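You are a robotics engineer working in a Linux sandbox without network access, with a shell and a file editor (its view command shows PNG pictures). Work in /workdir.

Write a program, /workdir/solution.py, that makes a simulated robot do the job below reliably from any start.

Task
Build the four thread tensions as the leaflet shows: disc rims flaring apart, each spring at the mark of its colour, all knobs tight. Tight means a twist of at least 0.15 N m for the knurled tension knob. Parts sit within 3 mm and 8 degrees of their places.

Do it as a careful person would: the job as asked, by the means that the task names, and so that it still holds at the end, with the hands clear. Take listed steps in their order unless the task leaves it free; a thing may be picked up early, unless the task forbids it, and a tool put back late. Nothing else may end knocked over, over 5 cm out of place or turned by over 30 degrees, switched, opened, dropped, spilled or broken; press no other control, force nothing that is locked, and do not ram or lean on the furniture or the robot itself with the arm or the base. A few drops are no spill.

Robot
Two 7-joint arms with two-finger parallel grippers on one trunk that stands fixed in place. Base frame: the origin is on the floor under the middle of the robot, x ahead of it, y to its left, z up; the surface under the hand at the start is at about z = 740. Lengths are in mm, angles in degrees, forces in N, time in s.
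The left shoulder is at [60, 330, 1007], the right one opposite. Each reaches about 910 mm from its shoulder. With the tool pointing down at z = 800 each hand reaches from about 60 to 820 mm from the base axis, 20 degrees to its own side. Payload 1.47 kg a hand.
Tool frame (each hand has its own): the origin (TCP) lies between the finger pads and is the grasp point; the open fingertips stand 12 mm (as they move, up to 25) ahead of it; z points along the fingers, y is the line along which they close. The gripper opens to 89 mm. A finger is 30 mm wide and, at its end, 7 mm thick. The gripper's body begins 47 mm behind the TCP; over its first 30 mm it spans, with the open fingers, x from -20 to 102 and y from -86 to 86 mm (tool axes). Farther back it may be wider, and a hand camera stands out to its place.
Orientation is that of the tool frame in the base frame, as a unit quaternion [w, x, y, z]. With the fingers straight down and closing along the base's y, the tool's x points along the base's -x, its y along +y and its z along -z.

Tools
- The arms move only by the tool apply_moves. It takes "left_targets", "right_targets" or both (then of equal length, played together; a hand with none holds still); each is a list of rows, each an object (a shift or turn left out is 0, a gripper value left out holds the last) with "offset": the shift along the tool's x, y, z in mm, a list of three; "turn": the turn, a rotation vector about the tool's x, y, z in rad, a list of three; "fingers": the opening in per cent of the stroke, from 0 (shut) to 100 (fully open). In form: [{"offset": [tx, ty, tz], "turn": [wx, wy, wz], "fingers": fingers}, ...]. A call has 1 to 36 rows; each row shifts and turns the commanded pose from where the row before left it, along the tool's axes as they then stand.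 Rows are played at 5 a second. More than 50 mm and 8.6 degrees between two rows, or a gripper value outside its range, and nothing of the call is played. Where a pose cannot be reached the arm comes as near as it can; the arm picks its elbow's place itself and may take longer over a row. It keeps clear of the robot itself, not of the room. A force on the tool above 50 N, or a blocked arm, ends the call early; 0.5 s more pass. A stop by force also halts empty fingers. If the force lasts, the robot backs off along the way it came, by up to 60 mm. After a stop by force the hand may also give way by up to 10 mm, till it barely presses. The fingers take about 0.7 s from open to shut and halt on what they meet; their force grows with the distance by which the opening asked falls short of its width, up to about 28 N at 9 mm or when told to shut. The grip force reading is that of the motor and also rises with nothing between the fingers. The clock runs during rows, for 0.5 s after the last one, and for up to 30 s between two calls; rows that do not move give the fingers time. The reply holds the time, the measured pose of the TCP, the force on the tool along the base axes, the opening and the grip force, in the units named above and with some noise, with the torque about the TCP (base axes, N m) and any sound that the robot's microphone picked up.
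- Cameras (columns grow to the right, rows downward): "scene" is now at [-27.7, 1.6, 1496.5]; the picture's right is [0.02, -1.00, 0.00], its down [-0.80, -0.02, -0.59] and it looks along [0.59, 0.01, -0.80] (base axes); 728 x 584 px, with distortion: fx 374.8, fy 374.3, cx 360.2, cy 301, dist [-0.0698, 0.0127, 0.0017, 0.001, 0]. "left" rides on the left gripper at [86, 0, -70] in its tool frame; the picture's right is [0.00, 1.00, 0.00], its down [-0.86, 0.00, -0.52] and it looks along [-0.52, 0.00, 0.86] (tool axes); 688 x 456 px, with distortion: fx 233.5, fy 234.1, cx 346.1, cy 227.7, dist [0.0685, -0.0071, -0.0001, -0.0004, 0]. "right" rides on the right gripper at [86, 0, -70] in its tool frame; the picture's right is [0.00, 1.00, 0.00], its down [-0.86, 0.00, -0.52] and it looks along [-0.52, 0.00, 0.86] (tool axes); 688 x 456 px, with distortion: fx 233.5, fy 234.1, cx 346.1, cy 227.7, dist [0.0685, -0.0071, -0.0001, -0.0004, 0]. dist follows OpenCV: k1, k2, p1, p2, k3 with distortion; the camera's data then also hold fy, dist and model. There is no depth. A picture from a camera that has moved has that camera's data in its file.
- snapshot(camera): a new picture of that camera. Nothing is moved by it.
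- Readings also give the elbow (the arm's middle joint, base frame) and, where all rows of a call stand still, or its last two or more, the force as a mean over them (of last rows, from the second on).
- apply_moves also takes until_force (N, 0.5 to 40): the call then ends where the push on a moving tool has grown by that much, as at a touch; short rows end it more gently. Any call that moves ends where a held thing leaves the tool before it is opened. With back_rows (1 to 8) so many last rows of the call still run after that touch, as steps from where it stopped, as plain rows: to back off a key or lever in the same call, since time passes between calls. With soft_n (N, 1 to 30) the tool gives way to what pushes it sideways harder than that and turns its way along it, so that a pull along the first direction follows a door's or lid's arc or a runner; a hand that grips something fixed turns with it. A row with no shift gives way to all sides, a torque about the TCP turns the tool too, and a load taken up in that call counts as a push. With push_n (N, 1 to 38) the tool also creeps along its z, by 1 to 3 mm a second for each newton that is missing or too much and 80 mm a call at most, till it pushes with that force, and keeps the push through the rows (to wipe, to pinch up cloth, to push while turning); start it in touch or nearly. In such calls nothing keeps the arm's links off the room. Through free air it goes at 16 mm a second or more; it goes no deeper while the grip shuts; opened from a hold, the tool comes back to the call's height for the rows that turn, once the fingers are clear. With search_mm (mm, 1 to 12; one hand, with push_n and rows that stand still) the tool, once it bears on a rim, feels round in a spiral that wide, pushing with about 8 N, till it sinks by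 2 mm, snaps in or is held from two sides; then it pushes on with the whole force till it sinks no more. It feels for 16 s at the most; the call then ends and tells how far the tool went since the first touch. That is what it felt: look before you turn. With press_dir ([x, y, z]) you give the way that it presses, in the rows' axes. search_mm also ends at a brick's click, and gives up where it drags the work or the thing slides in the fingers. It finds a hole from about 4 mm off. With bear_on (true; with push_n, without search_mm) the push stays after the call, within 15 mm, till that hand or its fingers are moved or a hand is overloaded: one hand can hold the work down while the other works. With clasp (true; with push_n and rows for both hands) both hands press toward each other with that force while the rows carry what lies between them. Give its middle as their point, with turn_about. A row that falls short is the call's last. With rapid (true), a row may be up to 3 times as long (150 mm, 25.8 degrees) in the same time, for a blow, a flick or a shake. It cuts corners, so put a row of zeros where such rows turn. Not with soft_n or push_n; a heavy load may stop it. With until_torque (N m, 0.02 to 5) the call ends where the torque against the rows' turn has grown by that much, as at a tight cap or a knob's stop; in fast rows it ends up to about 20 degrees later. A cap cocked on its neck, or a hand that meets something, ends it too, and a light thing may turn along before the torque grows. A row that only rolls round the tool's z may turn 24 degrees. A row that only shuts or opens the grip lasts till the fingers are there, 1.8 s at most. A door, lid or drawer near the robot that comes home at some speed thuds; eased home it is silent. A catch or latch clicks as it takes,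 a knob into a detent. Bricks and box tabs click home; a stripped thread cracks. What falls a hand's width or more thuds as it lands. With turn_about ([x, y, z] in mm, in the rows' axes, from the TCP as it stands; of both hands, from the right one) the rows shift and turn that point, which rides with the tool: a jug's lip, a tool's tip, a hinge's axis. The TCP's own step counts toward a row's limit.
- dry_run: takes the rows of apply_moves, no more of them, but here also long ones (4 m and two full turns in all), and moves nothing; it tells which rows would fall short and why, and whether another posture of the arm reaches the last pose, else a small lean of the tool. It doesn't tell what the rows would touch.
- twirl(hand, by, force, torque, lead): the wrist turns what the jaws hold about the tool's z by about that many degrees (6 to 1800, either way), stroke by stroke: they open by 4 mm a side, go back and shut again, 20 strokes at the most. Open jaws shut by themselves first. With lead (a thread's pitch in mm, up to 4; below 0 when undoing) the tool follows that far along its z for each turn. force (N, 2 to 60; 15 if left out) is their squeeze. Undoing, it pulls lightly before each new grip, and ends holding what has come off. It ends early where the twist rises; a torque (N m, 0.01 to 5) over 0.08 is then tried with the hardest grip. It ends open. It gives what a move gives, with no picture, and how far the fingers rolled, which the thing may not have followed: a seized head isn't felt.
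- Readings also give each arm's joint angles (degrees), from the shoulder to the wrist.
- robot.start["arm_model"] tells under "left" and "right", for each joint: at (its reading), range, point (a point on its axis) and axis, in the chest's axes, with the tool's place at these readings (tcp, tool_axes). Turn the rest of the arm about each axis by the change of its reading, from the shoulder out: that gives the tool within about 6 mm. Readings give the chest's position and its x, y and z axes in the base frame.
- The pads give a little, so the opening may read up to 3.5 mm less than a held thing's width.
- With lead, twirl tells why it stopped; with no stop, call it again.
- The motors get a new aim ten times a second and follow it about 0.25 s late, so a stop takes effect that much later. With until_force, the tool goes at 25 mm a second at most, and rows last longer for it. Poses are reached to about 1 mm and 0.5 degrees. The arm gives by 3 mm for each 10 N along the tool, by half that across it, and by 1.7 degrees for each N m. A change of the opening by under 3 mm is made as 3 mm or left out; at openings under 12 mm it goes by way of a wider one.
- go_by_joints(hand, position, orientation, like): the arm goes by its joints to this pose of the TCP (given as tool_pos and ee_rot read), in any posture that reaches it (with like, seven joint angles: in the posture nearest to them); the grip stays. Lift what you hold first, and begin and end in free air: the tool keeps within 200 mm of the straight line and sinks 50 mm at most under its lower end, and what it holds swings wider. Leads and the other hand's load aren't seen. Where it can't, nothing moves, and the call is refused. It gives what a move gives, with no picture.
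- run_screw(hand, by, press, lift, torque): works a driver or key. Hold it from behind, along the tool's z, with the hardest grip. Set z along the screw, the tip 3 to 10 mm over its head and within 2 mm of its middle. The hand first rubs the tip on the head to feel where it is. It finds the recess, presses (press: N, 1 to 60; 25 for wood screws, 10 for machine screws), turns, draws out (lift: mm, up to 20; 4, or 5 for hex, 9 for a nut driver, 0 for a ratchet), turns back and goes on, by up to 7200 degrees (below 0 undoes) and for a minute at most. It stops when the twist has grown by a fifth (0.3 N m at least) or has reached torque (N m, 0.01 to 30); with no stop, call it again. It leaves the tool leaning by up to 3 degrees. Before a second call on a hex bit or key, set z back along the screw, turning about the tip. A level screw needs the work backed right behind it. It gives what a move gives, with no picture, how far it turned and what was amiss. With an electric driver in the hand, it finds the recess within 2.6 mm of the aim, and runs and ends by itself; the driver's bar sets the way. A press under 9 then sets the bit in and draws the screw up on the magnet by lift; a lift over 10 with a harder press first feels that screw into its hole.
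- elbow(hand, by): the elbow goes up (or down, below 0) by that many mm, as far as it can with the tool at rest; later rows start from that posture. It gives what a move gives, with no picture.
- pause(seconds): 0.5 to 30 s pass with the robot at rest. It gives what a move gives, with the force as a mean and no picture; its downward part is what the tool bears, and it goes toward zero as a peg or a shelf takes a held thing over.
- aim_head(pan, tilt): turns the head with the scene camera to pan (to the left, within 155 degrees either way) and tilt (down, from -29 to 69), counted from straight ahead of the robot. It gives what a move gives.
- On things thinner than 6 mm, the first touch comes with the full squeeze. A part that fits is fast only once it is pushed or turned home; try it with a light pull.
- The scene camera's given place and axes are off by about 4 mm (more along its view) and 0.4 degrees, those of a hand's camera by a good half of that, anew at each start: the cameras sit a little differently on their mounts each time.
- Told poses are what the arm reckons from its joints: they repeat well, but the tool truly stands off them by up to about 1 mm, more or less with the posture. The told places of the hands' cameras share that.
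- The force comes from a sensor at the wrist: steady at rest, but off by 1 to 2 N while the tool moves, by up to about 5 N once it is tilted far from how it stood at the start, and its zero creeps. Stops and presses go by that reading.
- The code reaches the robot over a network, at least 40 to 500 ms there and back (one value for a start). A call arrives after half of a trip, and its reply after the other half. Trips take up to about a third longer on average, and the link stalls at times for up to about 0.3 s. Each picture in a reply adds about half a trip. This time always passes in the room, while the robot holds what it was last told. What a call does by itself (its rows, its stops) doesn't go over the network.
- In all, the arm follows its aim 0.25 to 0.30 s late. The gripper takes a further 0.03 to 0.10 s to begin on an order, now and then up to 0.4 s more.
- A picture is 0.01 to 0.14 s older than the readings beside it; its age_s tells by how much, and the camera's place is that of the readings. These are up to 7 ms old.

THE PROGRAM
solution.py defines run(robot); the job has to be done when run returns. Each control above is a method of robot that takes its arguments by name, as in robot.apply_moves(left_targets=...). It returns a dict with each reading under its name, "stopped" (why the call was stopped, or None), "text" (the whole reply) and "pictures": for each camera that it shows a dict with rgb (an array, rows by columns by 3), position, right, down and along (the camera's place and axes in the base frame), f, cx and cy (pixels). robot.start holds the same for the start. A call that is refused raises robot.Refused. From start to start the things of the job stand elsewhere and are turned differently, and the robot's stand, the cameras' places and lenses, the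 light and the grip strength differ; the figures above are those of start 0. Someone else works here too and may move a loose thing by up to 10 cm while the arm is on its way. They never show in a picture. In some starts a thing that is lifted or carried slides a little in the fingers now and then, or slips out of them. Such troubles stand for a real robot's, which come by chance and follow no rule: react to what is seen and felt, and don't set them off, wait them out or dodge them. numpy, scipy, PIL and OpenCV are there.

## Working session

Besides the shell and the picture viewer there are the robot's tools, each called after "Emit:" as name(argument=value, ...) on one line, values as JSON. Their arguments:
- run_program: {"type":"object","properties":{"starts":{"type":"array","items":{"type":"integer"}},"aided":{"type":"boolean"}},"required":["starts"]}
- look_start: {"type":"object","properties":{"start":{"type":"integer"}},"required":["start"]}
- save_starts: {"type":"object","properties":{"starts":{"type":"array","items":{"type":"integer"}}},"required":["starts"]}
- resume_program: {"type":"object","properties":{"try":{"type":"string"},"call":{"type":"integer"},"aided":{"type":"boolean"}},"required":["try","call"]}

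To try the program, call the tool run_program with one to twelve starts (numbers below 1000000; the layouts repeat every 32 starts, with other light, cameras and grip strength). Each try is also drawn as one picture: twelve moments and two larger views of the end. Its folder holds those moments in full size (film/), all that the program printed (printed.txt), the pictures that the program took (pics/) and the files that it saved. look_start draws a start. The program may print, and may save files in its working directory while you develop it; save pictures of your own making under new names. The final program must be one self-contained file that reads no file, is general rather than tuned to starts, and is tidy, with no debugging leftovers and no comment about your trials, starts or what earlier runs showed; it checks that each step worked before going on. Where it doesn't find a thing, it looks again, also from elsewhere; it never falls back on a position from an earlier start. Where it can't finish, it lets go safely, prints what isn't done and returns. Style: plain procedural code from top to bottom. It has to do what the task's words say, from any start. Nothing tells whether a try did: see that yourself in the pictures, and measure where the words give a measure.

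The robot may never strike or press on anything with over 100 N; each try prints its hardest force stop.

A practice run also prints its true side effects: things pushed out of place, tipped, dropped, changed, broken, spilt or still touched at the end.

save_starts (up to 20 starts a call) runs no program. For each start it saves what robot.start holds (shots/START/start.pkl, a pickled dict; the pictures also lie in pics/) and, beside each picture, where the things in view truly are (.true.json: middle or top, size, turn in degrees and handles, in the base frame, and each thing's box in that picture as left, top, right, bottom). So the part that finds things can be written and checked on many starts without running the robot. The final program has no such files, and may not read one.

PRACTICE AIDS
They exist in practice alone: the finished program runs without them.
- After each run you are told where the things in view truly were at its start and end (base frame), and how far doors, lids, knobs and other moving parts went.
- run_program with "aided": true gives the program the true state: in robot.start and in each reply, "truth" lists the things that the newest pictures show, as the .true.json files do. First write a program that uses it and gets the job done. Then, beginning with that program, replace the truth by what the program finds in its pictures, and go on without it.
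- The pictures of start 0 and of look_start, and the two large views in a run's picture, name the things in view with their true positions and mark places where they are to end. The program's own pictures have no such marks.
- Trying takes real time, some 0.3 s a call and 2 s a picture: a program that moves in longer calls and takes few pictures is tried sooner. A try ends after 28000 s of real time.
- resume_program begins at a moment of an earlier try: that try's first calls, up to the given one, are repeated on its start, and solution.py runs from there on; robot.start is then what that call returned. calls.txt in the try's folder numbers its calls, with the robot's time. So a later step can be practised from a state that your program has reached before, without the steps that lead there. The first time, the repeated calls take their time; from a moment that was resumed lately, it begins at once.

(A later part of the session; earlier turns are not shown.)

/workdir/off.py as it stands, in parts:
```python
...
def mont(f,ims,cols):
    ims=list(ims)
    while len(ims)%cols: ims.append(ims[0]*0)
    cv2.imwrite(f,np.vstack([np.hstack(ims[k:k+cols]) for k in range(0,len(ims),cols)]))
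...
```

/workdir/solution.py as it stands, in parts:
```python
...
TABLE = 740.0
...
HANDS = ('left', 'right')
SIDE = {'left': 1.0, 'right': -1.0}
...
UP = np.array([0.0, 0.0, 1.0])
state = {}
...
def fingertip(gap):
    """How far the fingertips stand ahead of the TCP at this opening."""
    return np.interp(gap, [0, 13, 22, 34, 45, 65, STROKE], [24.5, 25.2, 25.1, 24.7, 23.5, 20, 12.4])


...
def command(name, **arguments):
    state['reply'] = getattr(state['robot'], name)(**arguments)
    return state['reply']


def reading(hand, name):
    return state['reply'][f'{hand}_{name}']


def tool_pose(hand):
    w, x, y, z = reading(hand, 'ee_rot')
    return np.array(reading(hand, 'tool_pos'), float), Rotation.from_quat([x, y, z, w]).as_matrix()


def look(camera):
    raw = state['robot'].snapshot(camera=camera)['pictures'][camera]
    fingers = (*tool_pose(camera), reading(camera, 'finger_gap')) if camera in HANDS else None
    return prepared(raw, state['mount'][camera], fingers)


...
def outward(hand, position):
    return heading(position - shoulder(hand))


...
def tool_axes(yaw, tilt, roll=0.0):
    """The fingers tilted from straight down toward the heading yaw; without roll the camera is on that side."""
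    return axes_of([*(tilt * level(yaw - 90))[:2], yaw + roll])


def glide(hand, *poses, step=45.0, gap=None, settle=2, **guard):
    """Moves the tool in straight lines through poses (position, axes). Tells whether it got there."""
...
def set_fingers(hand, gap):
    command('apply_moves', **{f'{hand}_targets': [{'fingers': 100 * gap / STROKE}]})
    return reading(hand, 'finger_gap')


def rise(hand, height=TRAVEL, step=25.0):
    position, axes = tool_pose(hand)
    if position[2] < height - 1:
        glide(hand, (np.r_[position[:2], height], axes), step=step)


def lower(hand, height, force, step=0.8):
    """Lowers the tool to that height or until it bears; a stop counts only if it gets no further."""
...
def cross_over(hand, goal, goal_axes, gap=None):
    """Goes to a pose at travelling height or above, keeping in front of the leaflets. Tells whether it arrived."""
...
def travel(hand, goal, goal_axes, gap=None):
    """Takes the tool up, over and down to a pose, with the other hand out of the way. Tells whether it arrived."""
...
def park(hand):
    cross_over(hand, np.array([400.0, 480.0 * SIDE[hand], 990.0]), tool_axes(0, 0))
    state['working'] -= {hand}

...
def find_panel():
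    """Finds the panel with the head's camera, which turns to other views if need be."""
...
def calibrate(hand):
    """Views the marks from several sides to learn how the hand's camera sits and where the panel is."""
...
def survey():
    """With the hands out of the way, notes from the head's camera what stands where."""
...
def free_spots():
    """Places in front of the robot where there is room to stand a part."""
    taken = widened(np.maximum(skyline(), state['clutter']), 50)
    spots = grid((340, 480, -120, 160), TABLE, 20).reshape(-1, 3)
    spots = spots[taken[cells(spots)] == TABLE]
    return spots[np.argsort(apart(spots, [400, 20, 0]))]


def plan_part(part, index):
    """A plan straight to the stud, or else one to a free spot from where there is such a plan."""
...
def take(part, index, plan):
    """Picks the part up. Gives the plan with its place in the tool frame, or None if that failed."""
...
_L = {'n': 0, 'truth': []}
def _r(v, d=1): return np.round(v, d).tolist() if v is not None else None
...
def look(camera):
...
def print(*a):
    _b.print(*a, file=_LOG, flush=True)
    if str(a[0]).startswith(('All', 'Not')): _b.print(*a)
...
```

View /workdir/v/a.png

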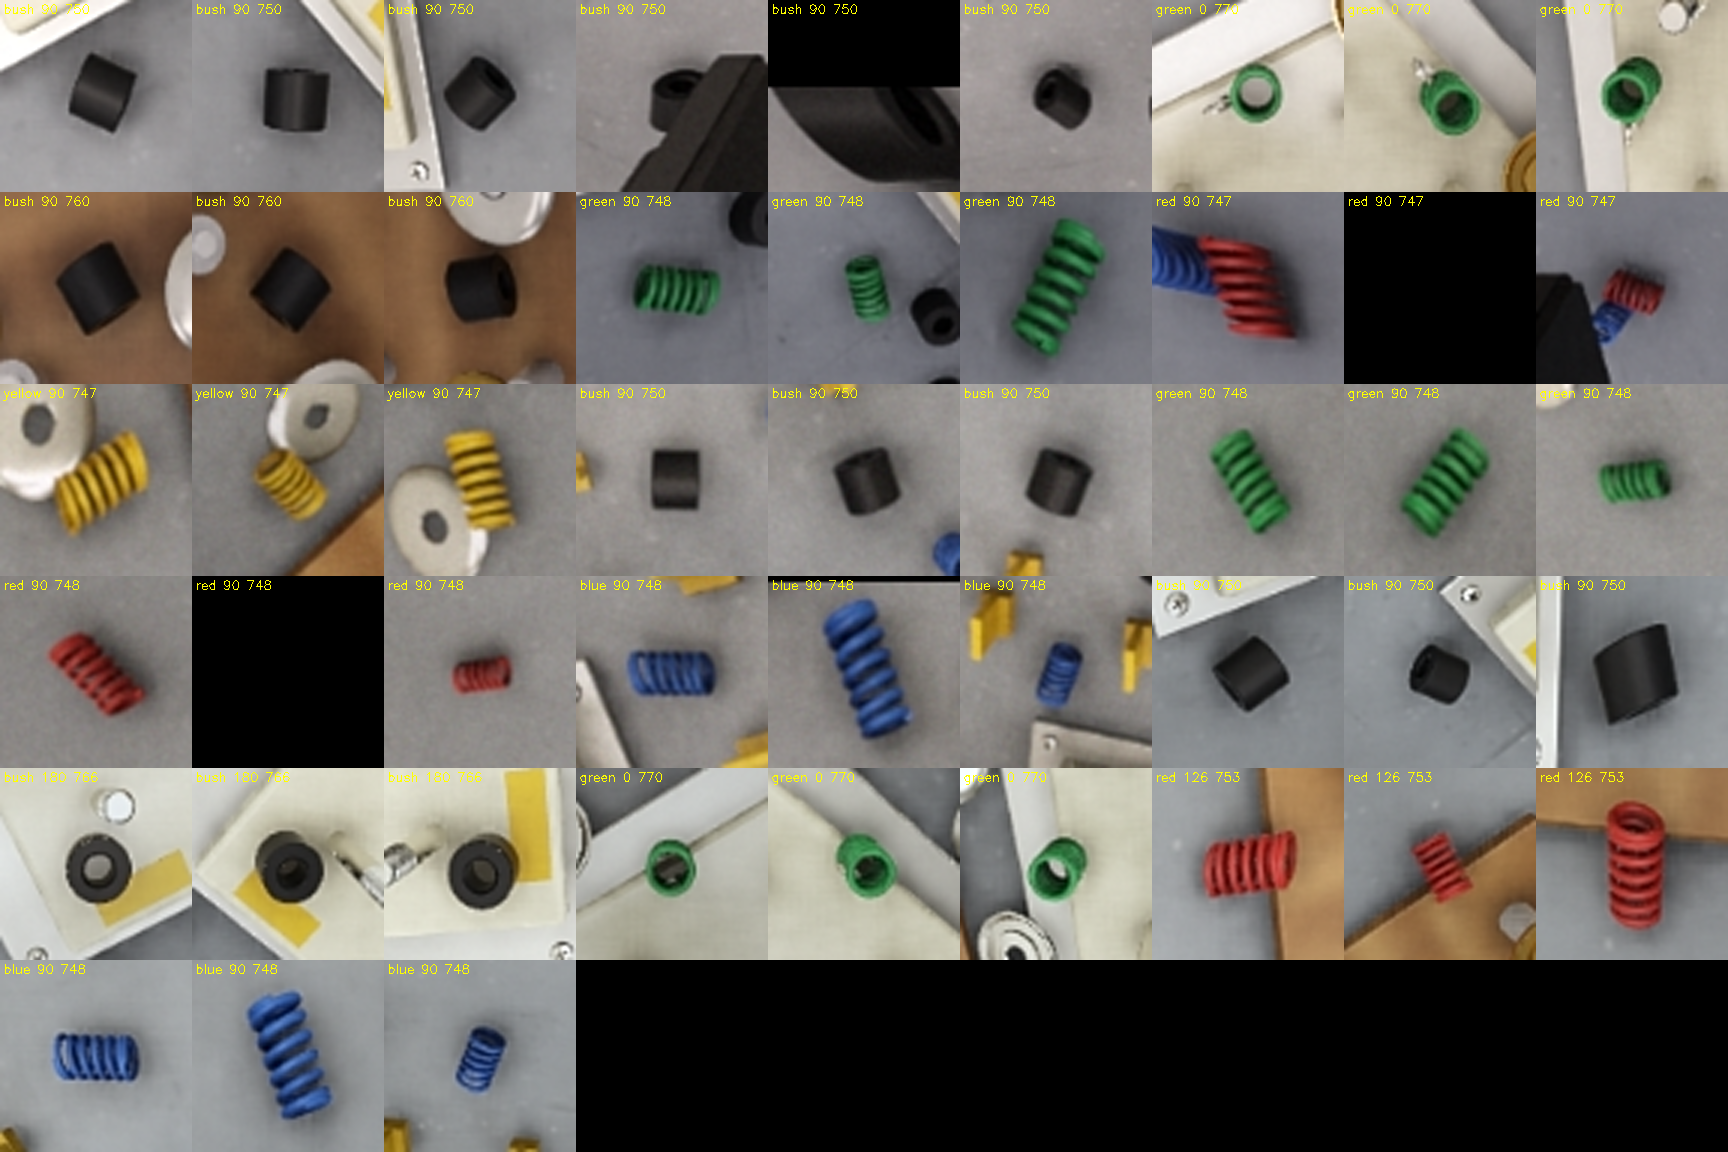

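View /workdir/v/b.png

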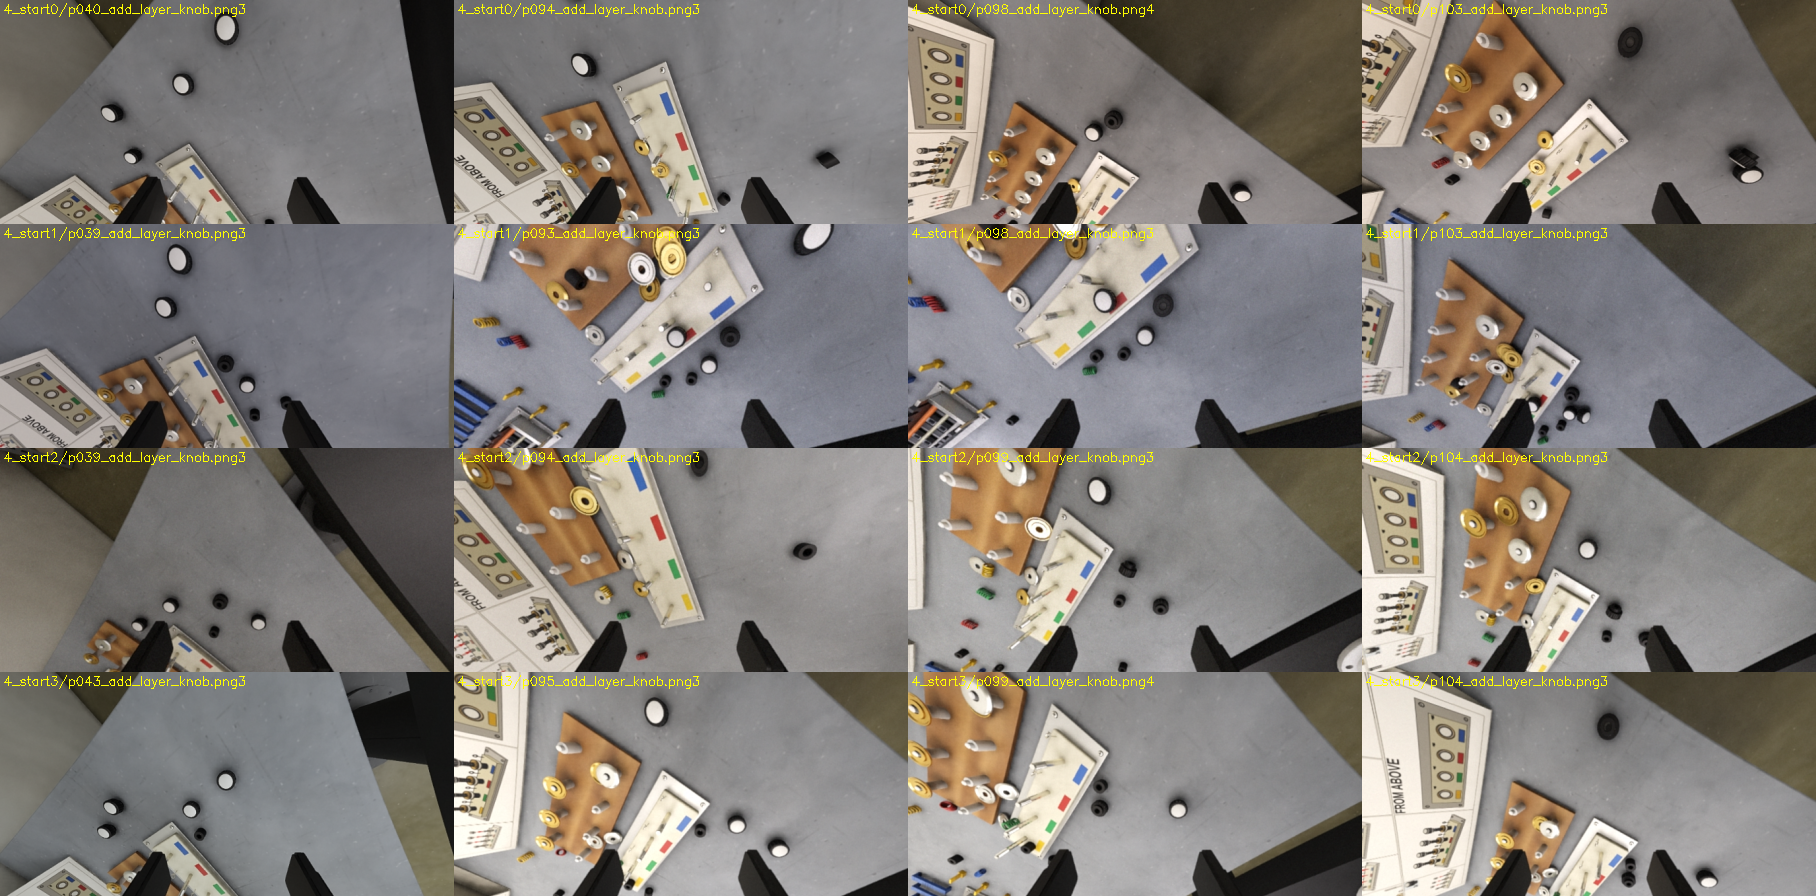

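```bash
cd /workdir && cp -r src src_bak_015 && cat > exp1.py <<'E'

def _disc(near):
    rep = state['robot'].snapshot(camera='scene'); t = rep.get('truth'); _L['truth'] = t if isinstance(t, list) else t.get('things', [])
    c = [t for t in _L['truth'] if 'disc' in t['name']]
    t = min(c, key=lambda t: np.linalg.norm(np.array(t['centre']) - near)); return t['centre'], t['tilt']
def _pinch(hand, centre, tilt, hx):
    axes = tool_axes(outward(hand, centre), tilt)
    low = np.array([-15.0 * np.sign(tilt), 0, fingertip(42)])
    aim = np.array([hx, 0, fingertip(34)])
    pos = np.r_[(centre - axes @ aim)[:2], TABLE - axes[2] @ low]
    travel(hand, pos + 30 * UP, axes, gap=42)
    glide(hand, (pos + 5 * UP, axes), step=8, until_force=4)
    lower(hand, pos[2] - 4, 2.5)
    print('touch', _r(tool_pose(hand)[0] - pos), reading(hand, 'ft_force'))
    set_fingers(hand, 25); print('gap', reading(hand, 'finger_gap'), reading(hand, 'ft_force'))
    p, R = tool_pose(hand); hold = (np.r_[centre[:2], TABLE + 2] - p) @ R
    rise(hand, p[2] + 14, step=4); rise(hand, 800); look(hand)
    print('PINCH', tilt, hx, reading(hand, 'finger_gap'), _disc(centre + 40 * UP), _r(hold))
    return hold, axes
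def _put(hand, spot, hold, axes):
    pos = spot + 2 * UP - axes @ hold
    glide(hand, (pos + 40 * UP, axes)); glide(hand, (pos + 6 * UP, axes), step=10); lower(hand, pos[2] - 3, 2.5)
    set_fingers(hand, 46); rise(hand, 830)
def run(robot):
    state.clear()
    state.update(robot=robot, reply=robot.start, working=set(), parts=[], refuted=[], pins=[], built=[0] * 4,
                 mount={camera: np.zeros(6) for camera in (*HANDS, 'scene')})
    for hand in reversed(HANDS): park(hand)
    find_panel()
    for hand in HANDS: calibrate(hand)
    survey()
    spot = free_spots()[0]
    part = [p for p in state['parts'] if p['kind'] == 'steel'][0]
    plan = plan_part(part, 0); plan = take(part, 0, plan); hand = plan['hand']
    axes = tool_axes(outward(hand, spot), plan['tilt']); travel(hand, spot + 60 * UP - axes @ plan['hold'], axes)
    _put(hand, spot, plan['hold'] + 2 * plan['axis'], axes)
    for rnd in range(2):
        for tilt, hx in ((24, -12), (40, -14), (12, -10), (0, 0)):
            park(hand); c, tl = _disc(spot); print('lies', c, tl)
            hold, axes = _pinch(hand, np.array(c), tilt, hx)
            if tilt: _put(hand, spot, hold, axes)
        other = [h for h in HANDS if h != hand][0]
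        H = np.array([430.0, 0, 960])
        A = tool_axes(-90 * SIDE[hand], 90); B = tool_axes(-90 * SIDE[other], 90, 90 * SIDE[other])
        rise(hand)
        print('giver', cross_over(hand, H - A @ hold, A), _r(reading(hand, 'joint angles'), 0))
        h2 = np.array([0, 0, fingertip(34) - 7])
        print('taker', cross_over(other, H - B @ (h2 + [0, 0, 90]), B, gap=50), _r(reading(other, 'joint angles'), 0))
        look(other); look('scene')
        print(glide(other, (H - B @ (h2 + [0, 0, 30]), B), step=15, until_force=5), _r(tool_pose(other)[0]), state['reply']['text'][-500:])
        look(other)
        print(glide(other, (H - B @ h2, B), step=4, until_force=5), _r(tool_pose(other)[0]), _r(H - B @ h2), state['reply']['text'][-500:])
        look(other); look('scene')
        set_fingers(other, 25); print('closed', reading(other, 'finger_gap'), reading(other, 'ft_force'), reading(hand, 'ft_force'))
        set_fingers(hand, 50); glide(hand, (H - A @ (hold + [0, 0, 120]), A), step=20); park(hand)
        look(other); print('after', reading(other, 'finger_gap'))
        hand = other; state['working'] = {hand}
        axes = tool_axes(outward(hand, spot), 0); print(travel(hand, spot + 60 * UP - axes @ h2, axes))
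        _put(hand, spot, h2, axes)
    park(hand); print('lies', _disc(spot))
E
cat src/[1-9]_*.py exp1.py > solution.py
```

```text
(no output)
```

Emit:
run_program(starts=[0], aided=true)

```text
start 0: the program ran to its end; ended at 596 s after 320 calls; force stops 0; side effects: none; picture: runs/016_start0/film.png
truly, at the start (base frame, mm): spacer bush middle [697.0, 283.0, 748.0], turned 50.0 degrees; steel tension disc middle [667.0, 137.0, 778.0], turned -94.0 degrees; brass tension disc middle [730.0, 132.0, 778.0], turned -94.0 degrees; tension spring middle [648.0, 280.0, 752.0], turned -108.0 degrees; spacer bush middle [512.0, 262.0, 748.0], turned -172.0 degrees; steel tension disc middle [662.0, 73.0, 778.0], turned -94.0 degrees; brass tension disc middle [726.0, 69.0, 778.0], turned -94.0 degrees; tension spring middle [656.0, 221.0, 752.0], turned 151.0 degrees; spacer bush middle [473.0, 332.0, 748.0], turned -17.0 degrees; steel tension disc middle [657.0, 9.0, 778.0], turned -94.0 degrees; brass tension disc middle [721.0, 5.0, 778.0], turned -94.0 degrees; tension spring middle [629.0, 358.0, 752.0], turned 121.0 degrees; spacer bush middle [454.0, 138.0, 748.0], turned -104.0 degrees; steel tension disc middle [653.0, -54.0, 778.0], turned -94.0 degrees; brass tension disc middle [716.0, -59.0, 778.0], turned -94.0 degrees; tension spring middle [560.0, 230.0, 752.0], turned 90.0 degrees
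truly, at the end (base frame, mm): spacer bush middle [697.0, 283.0, 748.0], turned 50.0 degrees; steel tension disc middle [667.0, 137.0, 778.0], turned -94.0 degrees; brass tension disc middle [730.0, 132.0, 778.0], turned -94.0 degrees; tension spring middle [648.0, 280.0, 752.0], turned -108.0 degrees; spacer bush middle [512.0, 262.0, 748.0], turned -172.0 degrees; steel tension disc middle [662.0, 73.0, 778.0], turned -94.0 degrees; brass tension disc middle [726.0, 69.0, 778.0], turned -94.0 degrees; tension spring middle [656.0, 221.0, 752.0], turned 151.0 degrees; spacer bush middle [473.0, 332.0, 748.0], turned -17.0 degrees; steel tension disc middle [657.0, 9.0, 778.0], turned -94.0 degrees; brass tension disc middle [721.0, 5.0, 778.0], turned -94.0 degrees; tension spring middle [629.0, 358.0, 752.0], turned 121.0 degrees; spacer bush middle [454.0, 138.0, 748.0], turned -104.0 degrees; steel tension disc middle [381.0, -55.0, 742.0], turned -87.0 degrees; brass tension disc middle [716.0, -59.0, 778.0], turned -94.0 degrees; tension spring middle [560.0, 230.0, 752.0], turned 90.0 degrees
```

```bash
cd /workdir && cut -c1-420 runs/016_start0/log.txt | tail -n +4; ls runs/016_start0/*.png | tail -22
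```

```text
  close p019_close_look_steel True [652.3, -56.5, 776.0] ('err', [-0.7, -2.5], 'tilt', 0)
  take True (33.6, [-1.4, -0.0, 14.5], [29.0, 35.0, 4.0, 90.0, 8.0, 33.0, -22.0])
    off left [396.6, 23.1, 759.8] [1.5, -0.5, 9.2] [-0.2, -0.3, 0.5] stretch 290.0 [44.0, 15.0, -2.0, 151.0, -4.0, -10.0, 4.0] []
    stop apply_moves 2.5 stopped in row 3 (left hand): the force  [397.6, 22.7, 769.3] [-0.6, -0.5, 1.3]
lies [401.0, 22.0, 742.0] 0
    stop apply_moves 2.5 stopped in row 8 (left hand): the force  [401.5, 21.0, 768.5] [-0.3, -0.1, 0.7]
    stop apply_moves 2.5 stopped in row 2 (left hand): the force  [401.5, 21.0, 768.5] [-0.4, 0.1, 1.0]
touch [-0.2, -0.4, 0.6] [-0.4, 0.1, 1.0]
gap 25.2 [-0.4, 0.6, 6.0]
PINCH 24 -12 24.8 ([402.0, 22.0, 742.0], 0) [-14.3, -0.4, 26.1]
    stop apply_moves 2.5 stopped in row 8 (left hand): the force  [401.6, 17.7, 773.3] [-0.3, -0.2, 1.0]
    stop apply_moves 2.5 stopped in row 4 (left hand): the force  [401.6, 17.8, 773.2] [-0.3, 0.0, 1.3]
lies [403.0, 22.0, 742.0] 0
    stop apply_moves 2.5 stopped in row 8 (left hand): the force  [400.2, 25.4, 768.5] [-0.6, -0.2, 1.0]
    stop apply_moves 2.5 stopped in row 3 (left hand): the force  [400.1, 25.5, 768.5] [-0.5, -0.3, 1.0]
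touch [0.9, 0.1, 0.6] [-0.5, -0.3, 1.0]
gap 25.6 [-1.4, 0.4, 7.2]
PINCH 40 -14 24.8 ([405.0, 23.0, 742.0], 0) [-16.5, 0.2, 25.1]
    stop apply_moves 2.5 stopped in row 8 (left hand): the force  [397.3, 22.1, 773.2] [-0.6, -0.2, 1.2]
    stop apply_moves 2.5 stopped in row 4 (left hand): the force  [397.2, 22.2, 773.1] [-0.8, 0.1, 1.8]
lies [405.0, 23.0, 742.0] 0
    stop apply_moves 2.5 stopped in row 8 (left hand): the force  [408.2, 19.8, 766.8] [0.0, 0.1, 0.9]
    stop apply_moves 2.5 stopped in row 4 (left hand): the force  [408.1, 19.8, 766.8] [-0.1, 0.2, 0.9]
touch [-0.4, -0.1, 0.4] [-0.1, 0.2, 0.9]
    stop apply_moves None stopped in row 1 (left hand): the held t [408.2, 19.2, 770.0] [0.1, -0.1, 0.4]
gap 24.8 [0.1, -0.1, 0.4]
PINCH 12 -10 24.8 ([409.0, 21.0, 742.0], 0) [-10.5, -0.6, 26.4]
    stop apply_moves 2.5 stopped in row 9 (left hand): the force  [402.8, 16.2, 771.4] [0.0, -0.1, 0.6]
    stop apply_moves 2.5 stopped in row 4 (left hand): the force  [402.9, 16.1, 771.4] [-0.1, 0.0, 0.9]
lies [409.0, 21.0, 742.0] 0
    stop apply_moves 2.5 stopped in row 10 (left hand): the force [408.8, 20.8, 764.2] [0.1, 0.0, 0.6]
    stop apply_moves 2.5 stopped in row 3 (left hand): the force  [409.0, 20.7, 764.2] [0.1, 0.1, 0.8]
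touch [0.0, -0.3, 0.4] [0.1, 0.1, 0.8]
gap 26.0 [0.4, 1.0, 6.7]
PINCH 0 0 24.8 ([410.0, 22.0, 742.0], 0) [-1.9, 0.1, 25.7]
giver True [-65.0, 46.0, 82.0, 141.0, 77.0, 44.0, -149.0]
taker True [-38.0, 11.0, 35.0, 142.0, 84.0, 86.0, -61.0]
True [428.8, -47.1, 959.5] right_ee_rot: [-0.706, 0.708, 0.001, -0.001]
right_ft_force: [-1.7, 0.1, -2.4]
right_mean force: [-1.7, 0.08, -2.33]
right_wrist_torque: [0.33, -0.05, -0.22]
right_finger_gap: 50.0
right_gripper_force: 0.1
right_joint angles: [-35.0, 12.6, 42.4, 141.2, 91.4, 79.3, -61.2]
right_elbow: [163.9, -359.0, 1283.8]
right joints allow a turn about the tool's z of: [230.0, -110.0]
chest position: [0.0, 0.1, 1007.2]
chest axes: [[1.0, 0.0, 0.0], [0.0, 1.0, 0.0], [0.0, 0.0, 1.0]]
head pan, tilt: [0.1, 52.0]
True [431.1, -17.7, 959.8] [430.0, -17.7, 960.0] ight_ee_rot: [-0.706, 0.708, 0.001, -0.001]
right_ft_force: [-2.2, 0.1, -2.2]
right_mean force: [-1.96, 0.22, -2.28]
right_wrist_torque: [0.32, -0.05, -0.29]
right_finger_gap: 50.0
right_gripper_force: 0.0
right_joint angles: [-31.7, 14.2, 44.2, 139.7, 95.1, 75.7, -61.7]
right_elbow: [171.9, -356.0, 1281.9]
right joints allow a turn about the tool's z of: [230.0, -110.0]
chest position: [0.0, 0.1, 1007.2]
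chest axes: [[1.0, 0.0, 0.0], [0.0, 1.0, 0.0], [0.0, 0.0, 1.0]]
head pan, tilt: [0.1, 52.0]
closed 30.0 [-2.2, -0.1, -0.5] [-0.7, -0.7, -2.0]
after 25.2
True
    stop apply_moves 2.5 stopped in row 3 (right hand): the force [399.8, 20.1, 769.1] [-0.2, 0.4, 0.5]
lies [411.0, 22.0, 742.0] 0
    stop apply_moves 2.5 stopped in row 9 (right hand): the force [411.5, 21.8, 768.2] [-0.6, 0.5, 0.2]
    stop apply_moves 2.5 stopped in row 4 (right hand): the force [411.4, 21.7, 768.2] [-0.6, 0.3, 0.5]
touch [-0.2, -0.9, 0.3] [-0.6, 0.3, 0.5]
gap 26.0 [0.0, 0.7, 3.8]
PINCH 24 -12 25.6 ([411.0, 22.0, 742.0], 0) [-14.0, -0.5, 26.0]
    stop apply_moves 2.5 stopped in row 9 (right hand): the force [401.7, 21.8, 772.1] [-0.8, 0.4, 0.4]
    stop apply_moves 2.5 stopped in row 4 (right hand): the force [401.8, 22.0, 771.9] [-0.8, 0.6, 0.2]
lies [411.0, 23.0, 742.0] 0
    stop apply_moves 2.5 stopped in row 8 (right hand): the force [408.1, 19.9, 768.2] [-1.3, 0.9, 0.3]
    stop apply_moves 2.5 stopped in row 3 (right hand): the force [408.1, 19.9, 768.2] [-1.3, 1.0, 0.4]
touch [0.7, 0.6, 0.3] [-1.3, 1.0, 0.4]
gap 25.6 [0.1, 0.4, 2.4]
PINCH 40 -14 25.6 ([380.0, -57.0, 742.0], 0) [-14.1, -0.5, 23.3]
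    stop apply_moves 2.5 stopped in row 10 (right hand): the forc [397.6, 17.1, 769.1] [-1.1, 1.1, 0.3]
    stop apply_moves 2.5 stopped in row 4 (right hand): the force [397.1, 17.2, 769.1] [-0.9, 0.9, 0.7]
lies [380.0, -57.0, 742.0] 0
    stop apply_moves 2.5 stopped in row 9 (right hand): the force [383.5, -54.2, 766.5] [-0.5, 0.5, 0.5]
    stop apply_moves 2.5 stopped in row 3 (right hand): the force [383.5, -54.3, 766.5] [-0.4, 0.6, 0.4]
touch [-0.0, -0.3, 0.1] [-0.4, 0.6, 0.4]
    stop apply_moves None stopped in row 1 (right hand): the held  [384.1, -53.4, 770.1] [-0.6, 0.3, 0.7]
gap 25.6 [-0.6, 0.3, 0.7]
PINCH 12 -10 25.2 ([381.0, -56.0, 742.0], 0) [-11.2, 0.0, 26.3]
    stop apply_moves 2.5 stopped in row 12 (right hand): the forc [404.0, 23.9, 767.9] [-0.5, 0.5, 0.6]
lies [381.0, -56.0, 742.0] 0
    stop apply_moves 2.5 stopped in row 8 (right hand): the force [381.5, -55.5, 764.0] [-0.4, 0.0, 1.1]
    stop apply_moves 2.5 stopped in row 4 (right hand): the force [381.3, -55.7, 764.0] [-0.5, 0.0, 0.5]
touch [0.3, 0.3, 0.2] [-0.5, 0.0, 0.5]
gap 22.8 [-0.7, -1.1, 8.6]
    stop apply_moves None stopped in row 4 (right hand): the held  [381.0, -56.0, 776.2] [-0.3, 0.3, 0.1]
PINCH 0 0 24.8 ([381.0, -55.0, 742.0], 0) [-2.7, 0.3, 26.4]
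giver True [-66.0, 47.0, 83.0, 141.0, 76.0, 44.0, -149.0]
taker True [-38.0, 12.0, 35.0, 141.0, 83.0, 86.0, -61.0]
True [430.2, 47.7, 959.8]  962.6]
right_ee_rot: [-0.5, 0.5, 0.5, 0.5]
right_ft_force: [-1.8, 0.2, -1.9]
right_mean force: [-1.86, 0.17, -2.04]
right_wrist_torque: [0.27, -0.06, -0.23]
right_finger_gap: 24.8
right_gripper_force: 0.0
right_joint angles: [-66.0, 47.0, 82.8, 141.3, 76.3, 43.5, -149.0]
right_elbow: [195.7, -509.0, 1202.1]
left joints allow a turn about the tool's z of: [110.0, -230.0]
chest position: [0.0, 0.1, 1007.2]
chest axes: [[1.0, 0.0, 0.0], [0.0, 1.0, 0.0], [0.0, 0.0, 1.0]]
head pan, tilt: [0.1, 52.0]
True [429.9, 17.8, 959.8] [430.0, 17.7, 960.0] 62.6]
right_ee_rot: [0.5, -0.5, -0.5, -0.5]
right_ft_force: [-1.8, 0.1, -2.1]
right_mean force: [-1.87, 0.18, -2.03]
right_wrist_torque: [0.29, -0.05, -0.24]
right_finger_gap: 24.8
right_gripper_force: 0.0
right_joint angles: [-66.0, 47.0, 82.8, 141.3, 76.3, 43.5, -149.0]
right_elbow: [195.7, -509.0, 1202.1]
left joints allow a turn about the tool's z of: [110.0, -230.0]
chest position: [0.0, 0.1, 1007.2]
chest axes: [[1.0, 0.0, 0.0], [0.0, 1.0, 0.0], [0.0, 0.0, 1.0]]
head pan, tilt: [0.1, 52.0]
closed 30.0 [-2.0, 0.2, 5.3] [-0.6, -1.0, -7.4]
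after 24.8
True
    stop apply_moves 2.5 stopped in row 2 (left hand): the force  [400.2, 19.8, 765.5] [0.3, -0.1, 0.4]
lies ([381.0, -55.0, 742.0], 0)
runs/016_start0/p018_survey_scene.png
runs/016_start0/p019_close_look_steel.png
runs/016_start0/p020__pinch_left.png
runs/016_start0/p021__pinch_left.png
runs/016_start0/p022__pinch_left.png
runs/016_start0/p023__pinch_left.png
runs/016_start0/p024_run_steel.png
runs/016_start0/p025_run_steel.png
runs/016_start0/p026_run_steel.png
runs/016_start0/p027_run_steel.png
runs/016_start0/p028_run_steel.png
runs/016_start0/p029_run_steel.png
runs/016_start0/p030__pinch_right.png
runs/016_start0/p031__pinch_right.png
runs/016_start0/p032__pinch_right.png
runs/016_start0/p033__pinch_right.png
runs/016_start0/p034_run_steel.png
runs/016_start0/p035_run_steel.png
runs/016_start0/p036_run_steel.png
runs/016_start0/p037_run_steel.png
runs/016_start0/p038_run_steel.png
runs/016_start0/p039_run_steel.png
```

```bash
cd /workdir && grep -n "snapshot" runs/016_start0/calls.txt | sed -n 18,22p | cut -c1-150; cat > exp2.py <<'E'

def _disc(near):
    rep = state['robot'].snapshot(camera='scene'); t = rep.get('truth'); _L['truth'] = t if isinstance(t, list) else t.get('things', [])
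    c = [t for t in _L['truth'] if 'disc' in t['name']]
    t = min(c, key=lambda t: np.linalg.norm(np.array(t['centre']) - near)); return t['centre'], t['tilt']
def _cmd(*a, **k): pass
def run(robot):
    state.clear()
    state.update(robot=robot, reply=robot.start, working=set(), parts=[], refuted=[], pins=[], built=[0] * 4,
                 mount={camera: np.zeros(6) for camera in (*HANDS, 'scene')})
    command('pause', seconds=0.5)
    hand = 'left'; c = np.array([400., 20, 742])
    for tilt, hx, deep, gap in ((0, 0, 2, 25), (0, 0, 4, 25), (0, 0, 7, 25), (0, 0, 4, 31), (0, 0, 7, 31), (24, -13, 4, 25), (24, -13, 7, 25), (24, -13, 7, 31), (12, -11, 6, 28), (0, 0, 10, 25)):
        park(hand); c, tl = _disc(c); c = np.array(c)
        axes = tool_axes(outward(hand, c), tilt)
        low = np.array([-15.0 * np.sign(tilt), 0, fingertip(40)])
        aim = np.array([hx, 0, fingertip(34)])
        pos = np.r_[(c - axes @ aim)[:2], TABLE - axes[2] @ low]
        travel(hand, pos + 30 * UP, axes, gap=40)
        glide(hand, (pos + 5 * UP, axes), step=8); f0 = reading(hand, 'ft_force')
        p, R = tool_pose(hand)
        glide(hand, (np.r_[p[:2], pos[2] - deep], axes), step=1.5, settle=3); f1 = reading(hand, 'ft_force'); z1 = tool_pose(hand)[0][2] - pos[2]
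        set_fingers(hand, gap); g1 = reading(hand, 'finger_gap'); f2 = reading(hand, 'ft_force'); z2 = tool_pose(hand)[0][2] - pos[2]
        look(hand)
        rise(hand, pos[2] + 10, step=2); rise(hand, 800); g2 = reading(hand, 'finger_gap')
        print('PINCH', c, tl, (tilt, hx, deep, gap), f0, f1, _r(z1), 'closed', g1, f2, _r(z2), 'up', g2, _disc(c + 30 * UP))
        glide(hand, (pos + 1.5 * UP, axes), step=6) if g2 > 32 else 0
        set_fingers(hand, 46); rise(hand)
E
cat src/[1-9]_*.py exp2.py > solution.py; python3 - <<'E'
exec(open('/workdir/off.py').read())
ims=[cv2.imread(f)[150:400,200:490] for f in sorted(glob.glob('/workdir/runs/016_start0/p02[3-9]*.png'))]
mont('/workdir/v/a.png',[cv2.resize(i,None,fx=1.5,fy=1.5) for i in ims],4)
E
```

```text
63:63 103.8 s snapshot
68:68 115.5 s snapshot
88:88 152.8 s snapshot
99:99 174.8 s snapshot
100:100 175.4 s snapshot
```

```bash
cd /workdir && sed -n 70,90p runs/016_start0/calls.txt
```

```text
70 120.2 s apply_moves
71 122.3 s apply_moves
72 123.6 s apply_moves
73 125.7 s apply_moves
74 127.8 s apply_moves
75 129.2 s apply_moves
76 131.5 s go_by_joints
77 133.0 s apply_moves
78 137.3 s apply_moves
79 138.8 s apply_moves
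80 140.8 s apply_moves
81 142.2 s apply_moves
82 143.5 s apply_moves
83 145.4 s apply_moves
84 147.3 s apply_moves
85 148.8 s apply_moves
86 151.0 s go_by_joints
87 152.5 s apply_moves
88 152.8 s snapshot
89 154.5 s apply_moves
90 156.8 s go_by_joints
```

Emit:
resume_program(try="016_start0", call=88, aided=true)

```text
start 0: the program ran to its end; ended at 475 s after 169 calls; force stops 0; side effects: none; picture: runs/017_start0/film.png
truly, at the start (base frame, mm): spacer bush middle [697.0, 283.0, 748.0], turned 50.0 degrees; steel tension disc middle [667.0, 137.0, 778.0], turned -94.0 degrees; brass tension disc middle [730.0, 132.0, 778.0], turned -94.0 degrees; tension spring middle [648.0, 280.0, 752.0], turned -108.0 degrees; spacer bush middle [512.0, 262.0, 748.0], turned -172.0 degrees; steel tension disc middle [662.0, 73.0, 778.0], turned -94.0 degrees; brass tension disc middle [726.0, 69.0, 778.0], turned -94.0 degrees; tension spring middle [656.0, 221.0, 752.0], turned 151.0 degrees; spacer bush middle [473.0, 332.0, 748.0], turned -17.0 degrees; steel tension disc middle [657.0, 9.0, 778.0], turned -94.0 degrees; brass tension disc middle [721.0, 5.0, 778.0], turned -94.0 degrees; tension spring middle [629.0, 358.0, 752.0], turned 121.0 degrees; spacer bush middle [454.0, 138.0, 748.0], turned -104.0 degrees; steel tension disc middle [653.0, -54.0, 778.0], turned -94.0 degrees; brass tension disc middle [716.0, -59.0, 778.0], turned -94.0 degrees; tension spring middle [560.0, 230.0, 752.0], turned 90.0 degrees
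truly, at the end (base frame, mm): steel tension disc middle [667.0, 137.0, 778.0], turned -94.0 degrees; spacer bush middle [512.0, 262.0, 748.0], turned -172.0 degrees; spacer bush middle [473.0, 332.0, 748.0], turned -17.0 degrees; spacer bush middle [454.0, 138.0, 748.0], turned -104.0 degrees; steel tension disc middle [382.0, -50.0, 742.0], turned -94.0 degrees; tension spring middle [560.0, 230.0, 752.0], turned 90.0 degrees; knurled tension knob middle [435.0, -177.0, 750.0], turned 37.0 degrees; knurled tension knob middle [351.0, -197.0, 750.0], turned -35.0 degrees; knurled tension knob middle [572.0, -207.0, 750.0], turned 111.0 degrees; peg board middle [691.0, 39.0, 761.0], turned -94.0 degrees
```

```bash
cd /workdir && cut -c1-420 runs/017_start0/log.txt; python3 - <<'E'
exec(open('/workdir/off.py').read())
ims=[cv2.imread(f)[190:350,260:430] for f in sorted(glob.glob('/workdir/runs/017_start0/p0*.png'))]
mont('/workdir/v/a.png',[cv2.resize(i,None,fx=2,fy=2,interpolation=cv2.INTER_CUBIC) for i in ims],5)
E
```

```text
    off left [403.3, 19.9, 774.0] [-0.9, 0.8, -4.7] [0.0, 0.0, 0.0] stretch 385.0 [42.0, 18.0, 0.0, 131.0, -1.0, 31.0, 1.0] []
    stop apply_moves None stopped in row 3 (left hand): the held t [401.7, 21.7, 797.2] [-0.1, -0.2, -0.1]
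PINCH [401.  22. 742.] 0 (0, 0, 2, 25) [-0.3, -0.1, 0.0] [-2.5, 2.2, 6.9] 0.3 closed 23.2 [-2.6, 2.1, 13.2] 4.4 up 24.8 ([402.0, 23.0, 742.0], 0)
    stop apply_moves None stopped in row 1 (left hand): the held t [403.9, 21.0, 768.1] [0.0, 0.0, 0.0]
PINCH [402.  23. 742.] 0 (0, 0, 4, 25) [0.0, -0.1, 0.1] [-3.4, 3.0, 9.3] 0.3 closed 26.0 [0.0, 0.0, 0.0] 4.1 up 26.0 ([403.0, 24.0, 742.0], 0)
    off left [403.2, 23.3, 757.0] [0.4, -0.6, 7.2] [-0.0, -0.1, -0.2] stretch 384.0 [33.0, 19.0, 8.0, 131.0, -5.0, 30.0, 4.0] []
    stop apply_moves None stopped in row 6 (left hand): the held t [405.8, 21.0, 769.0] [0.1, 0.8, 2.8]
PINCH [403.  24. 742.] 0 (0, 0, 7, 25) [0.0, -0.2, 0.2] [-3.9, 3.1, 14.7] 0.2 closed 29.6 [-1.9, 1.2, 17.9] 3.4 up 25.2 ([401.0, 22.0, 742.0], 0)
    stop apply_moves None stopped in row 7 (left hand): the held t [401.0, 21.8, 767.7] [0.3, -0.1, 0.0]
PINCH [401.  22. 742.] 0 (0, 0, 4, 31) [0.2, -0.2, 0.1] [-1.6, 3.0, 8.5] 0.1 closed 33.2 [-0.3, -0.6, 10.1] 1.9 up 30.8 ([403.0, 25.0, 742.0], 0)
    off left [403.4, 24.9, 757.0] [0.7, -0.1, 7.3] [-0.1, 0.1, -0.3] stretch 383.0 [32.0, 19.0, 9.0, 131.0, -5.0, 30.0, 3.0] []
    off left [403.0, 22.2, 774.0] [0.4, 2.4, -7.1] [0.5, 0.0, 0.3] stretch 385.0 [33.0, 19.0, 9.0, 130.0, -6.0, 31.0, 4.0] []
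PINCH [403.  25. 742.] 0 (0, 0, 7, 31) [0.1, -0.1, 0.2] [-4.5, 4.6, 13.5] 0.3 closed 31.2 [-5.8, 2.6, 16.6] 1.1 up 30.4 ([371.0, -55.0, 742.0], 0)
    off left [372.9, -58.0, 778.1] [-0.1, 0.2, -5.4] [0.1, 0.1, 0.0] stretch 330.0 [50.0, 19.0, 0.0, 142.0, -5.0, -6.0, 4.0] []
    stop apply_moves None stopped in row 3 (left hand): the held t [371.4, -55.9, 796.7] [-0.1, 0.1, 0.0]
PINCH [371. -55. 742.] 0 (24, -13, 4, 25) [-0.1, -0.1, 0.7] [-2.3, 3.0, 9.0] 0.3 closed 24.4 [-1.6, 3.3, 14.3] 4.1 up 24.8 ([372.0, -55.0, 742.0], 0)
    off left [373.6, -56.1, 761.1] [-0.1, -0.2, 7.2] [-0.1, 0.0, 0.1] stretch 331.0 [50.0, 20.0, -0.0, 142.0, -4.0, -6.0, 4.0] []
    stop apply_moves None stopped in row 7 (left hand): the held t [374.0, -56.9, 773.4] [-1.5, -0.4, 6.0]
PINCH [372. -55. 742.] 0 (24, -13, 7, 25) [-0.1, -0.2, 0.5] [-4.6, 5.6, 16.9] 0.2 closed 32.4 [-4.6, 3.0, 17.2] 1.1 up 25.6 ([378.0, -54.0, 742.0], 0)
    off left [378.9, -55.3, 761.1] [0.7, -0.6, 7.2] [0.3, 0.2, -0.0] stretch 334.0 [50.0, 20.0, -0.0, 141.0, -3.0, -5.0, 2.0] []
    off left [381.7, -56.6, 778.1] [-1.0, 0.2, -6.9] [0.4, 0.1, -0.0] stretch 334.0 [50.0, 20.0, -0.0, 141.0, -3.0, -5.0, 2.0] []
    stop apply_moves None stopped in row 3 (left hand): the held t [378.6, -55.3, 796.7] [-0.4, -0.2, 0.5]
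PINCH [378. -54. 742.] 0 (24, -13, 7, 31) [-0.1, -0.4, 0.7] [-3.3, 3.9, 13.7] 0.2 closed 30.0 [-0.9, 2.5, 15.1] 2.4 up 30.8 ([381.0, -54.0, 742.0], 0)
    off left [384.9, -58.9, 760.6] [0.1, -0.2, 6.4] [0.4, 0.1, -0.4] stretch 382.0 [40.0, 22.0, 9.0, 131.0, -10.0, 16.0, 7.0] []
    off left [384.8, -61.9, 776.6] [0.3, 2.0, -6.4] [-0.1, -0.1, 0.2] stretch 384.0 [41.0, 21.0, 9.0, 131.0, -10.0, 16.0, 8.0] []
    stop apply_moves None stopped in row 3 (left hand): the held t [384.7, -58.7, 797.3] [0.0, -0.3, 0.1]
PINCH [381. -54. 742.] 0 (12, -11, 6, 28) [0.0, -0.3, 0.4] [-3.1, 2.8, 12.2] 0.4 closed 28.0 [-4.3, 0.7, 14.7] 2.7 up 28.0 ([382.0, -53.0, 742.0], 0)
    off left [382.0, -53.5, 754.0] [1.6, -3.2, 9.3] [0.1, -0.4, -0.2] stretch 425.0 [47.0, 25.0, 3.0, 121.0, -3.0, 34.0, 2.0] []
    off left [385.3, -57.6, 774.0] [0.8, -0.6, -5.4] [-0.1, -0.2, -0.0] stretch 428.0 [47.0, 24.0, 3.0, 121.0, -3.0, 34.0, 2.0] []
    stop apply_moves None stopped in row 3 (left hand): the held t [382.0, -54.1, 791.5] [0.2, -0.1, 0.0]
PINCH [382. -53. 742.] 0 (0, 0, 10, 25) [0.2, -0.2, 0.1] [-3.8, 4.1, 20.6] -0.7 closed 25.6 [-3.1, 3.7, 24.2] 3.7 up 25.2 ([382.0, -50.0, 742.0], 0)
```

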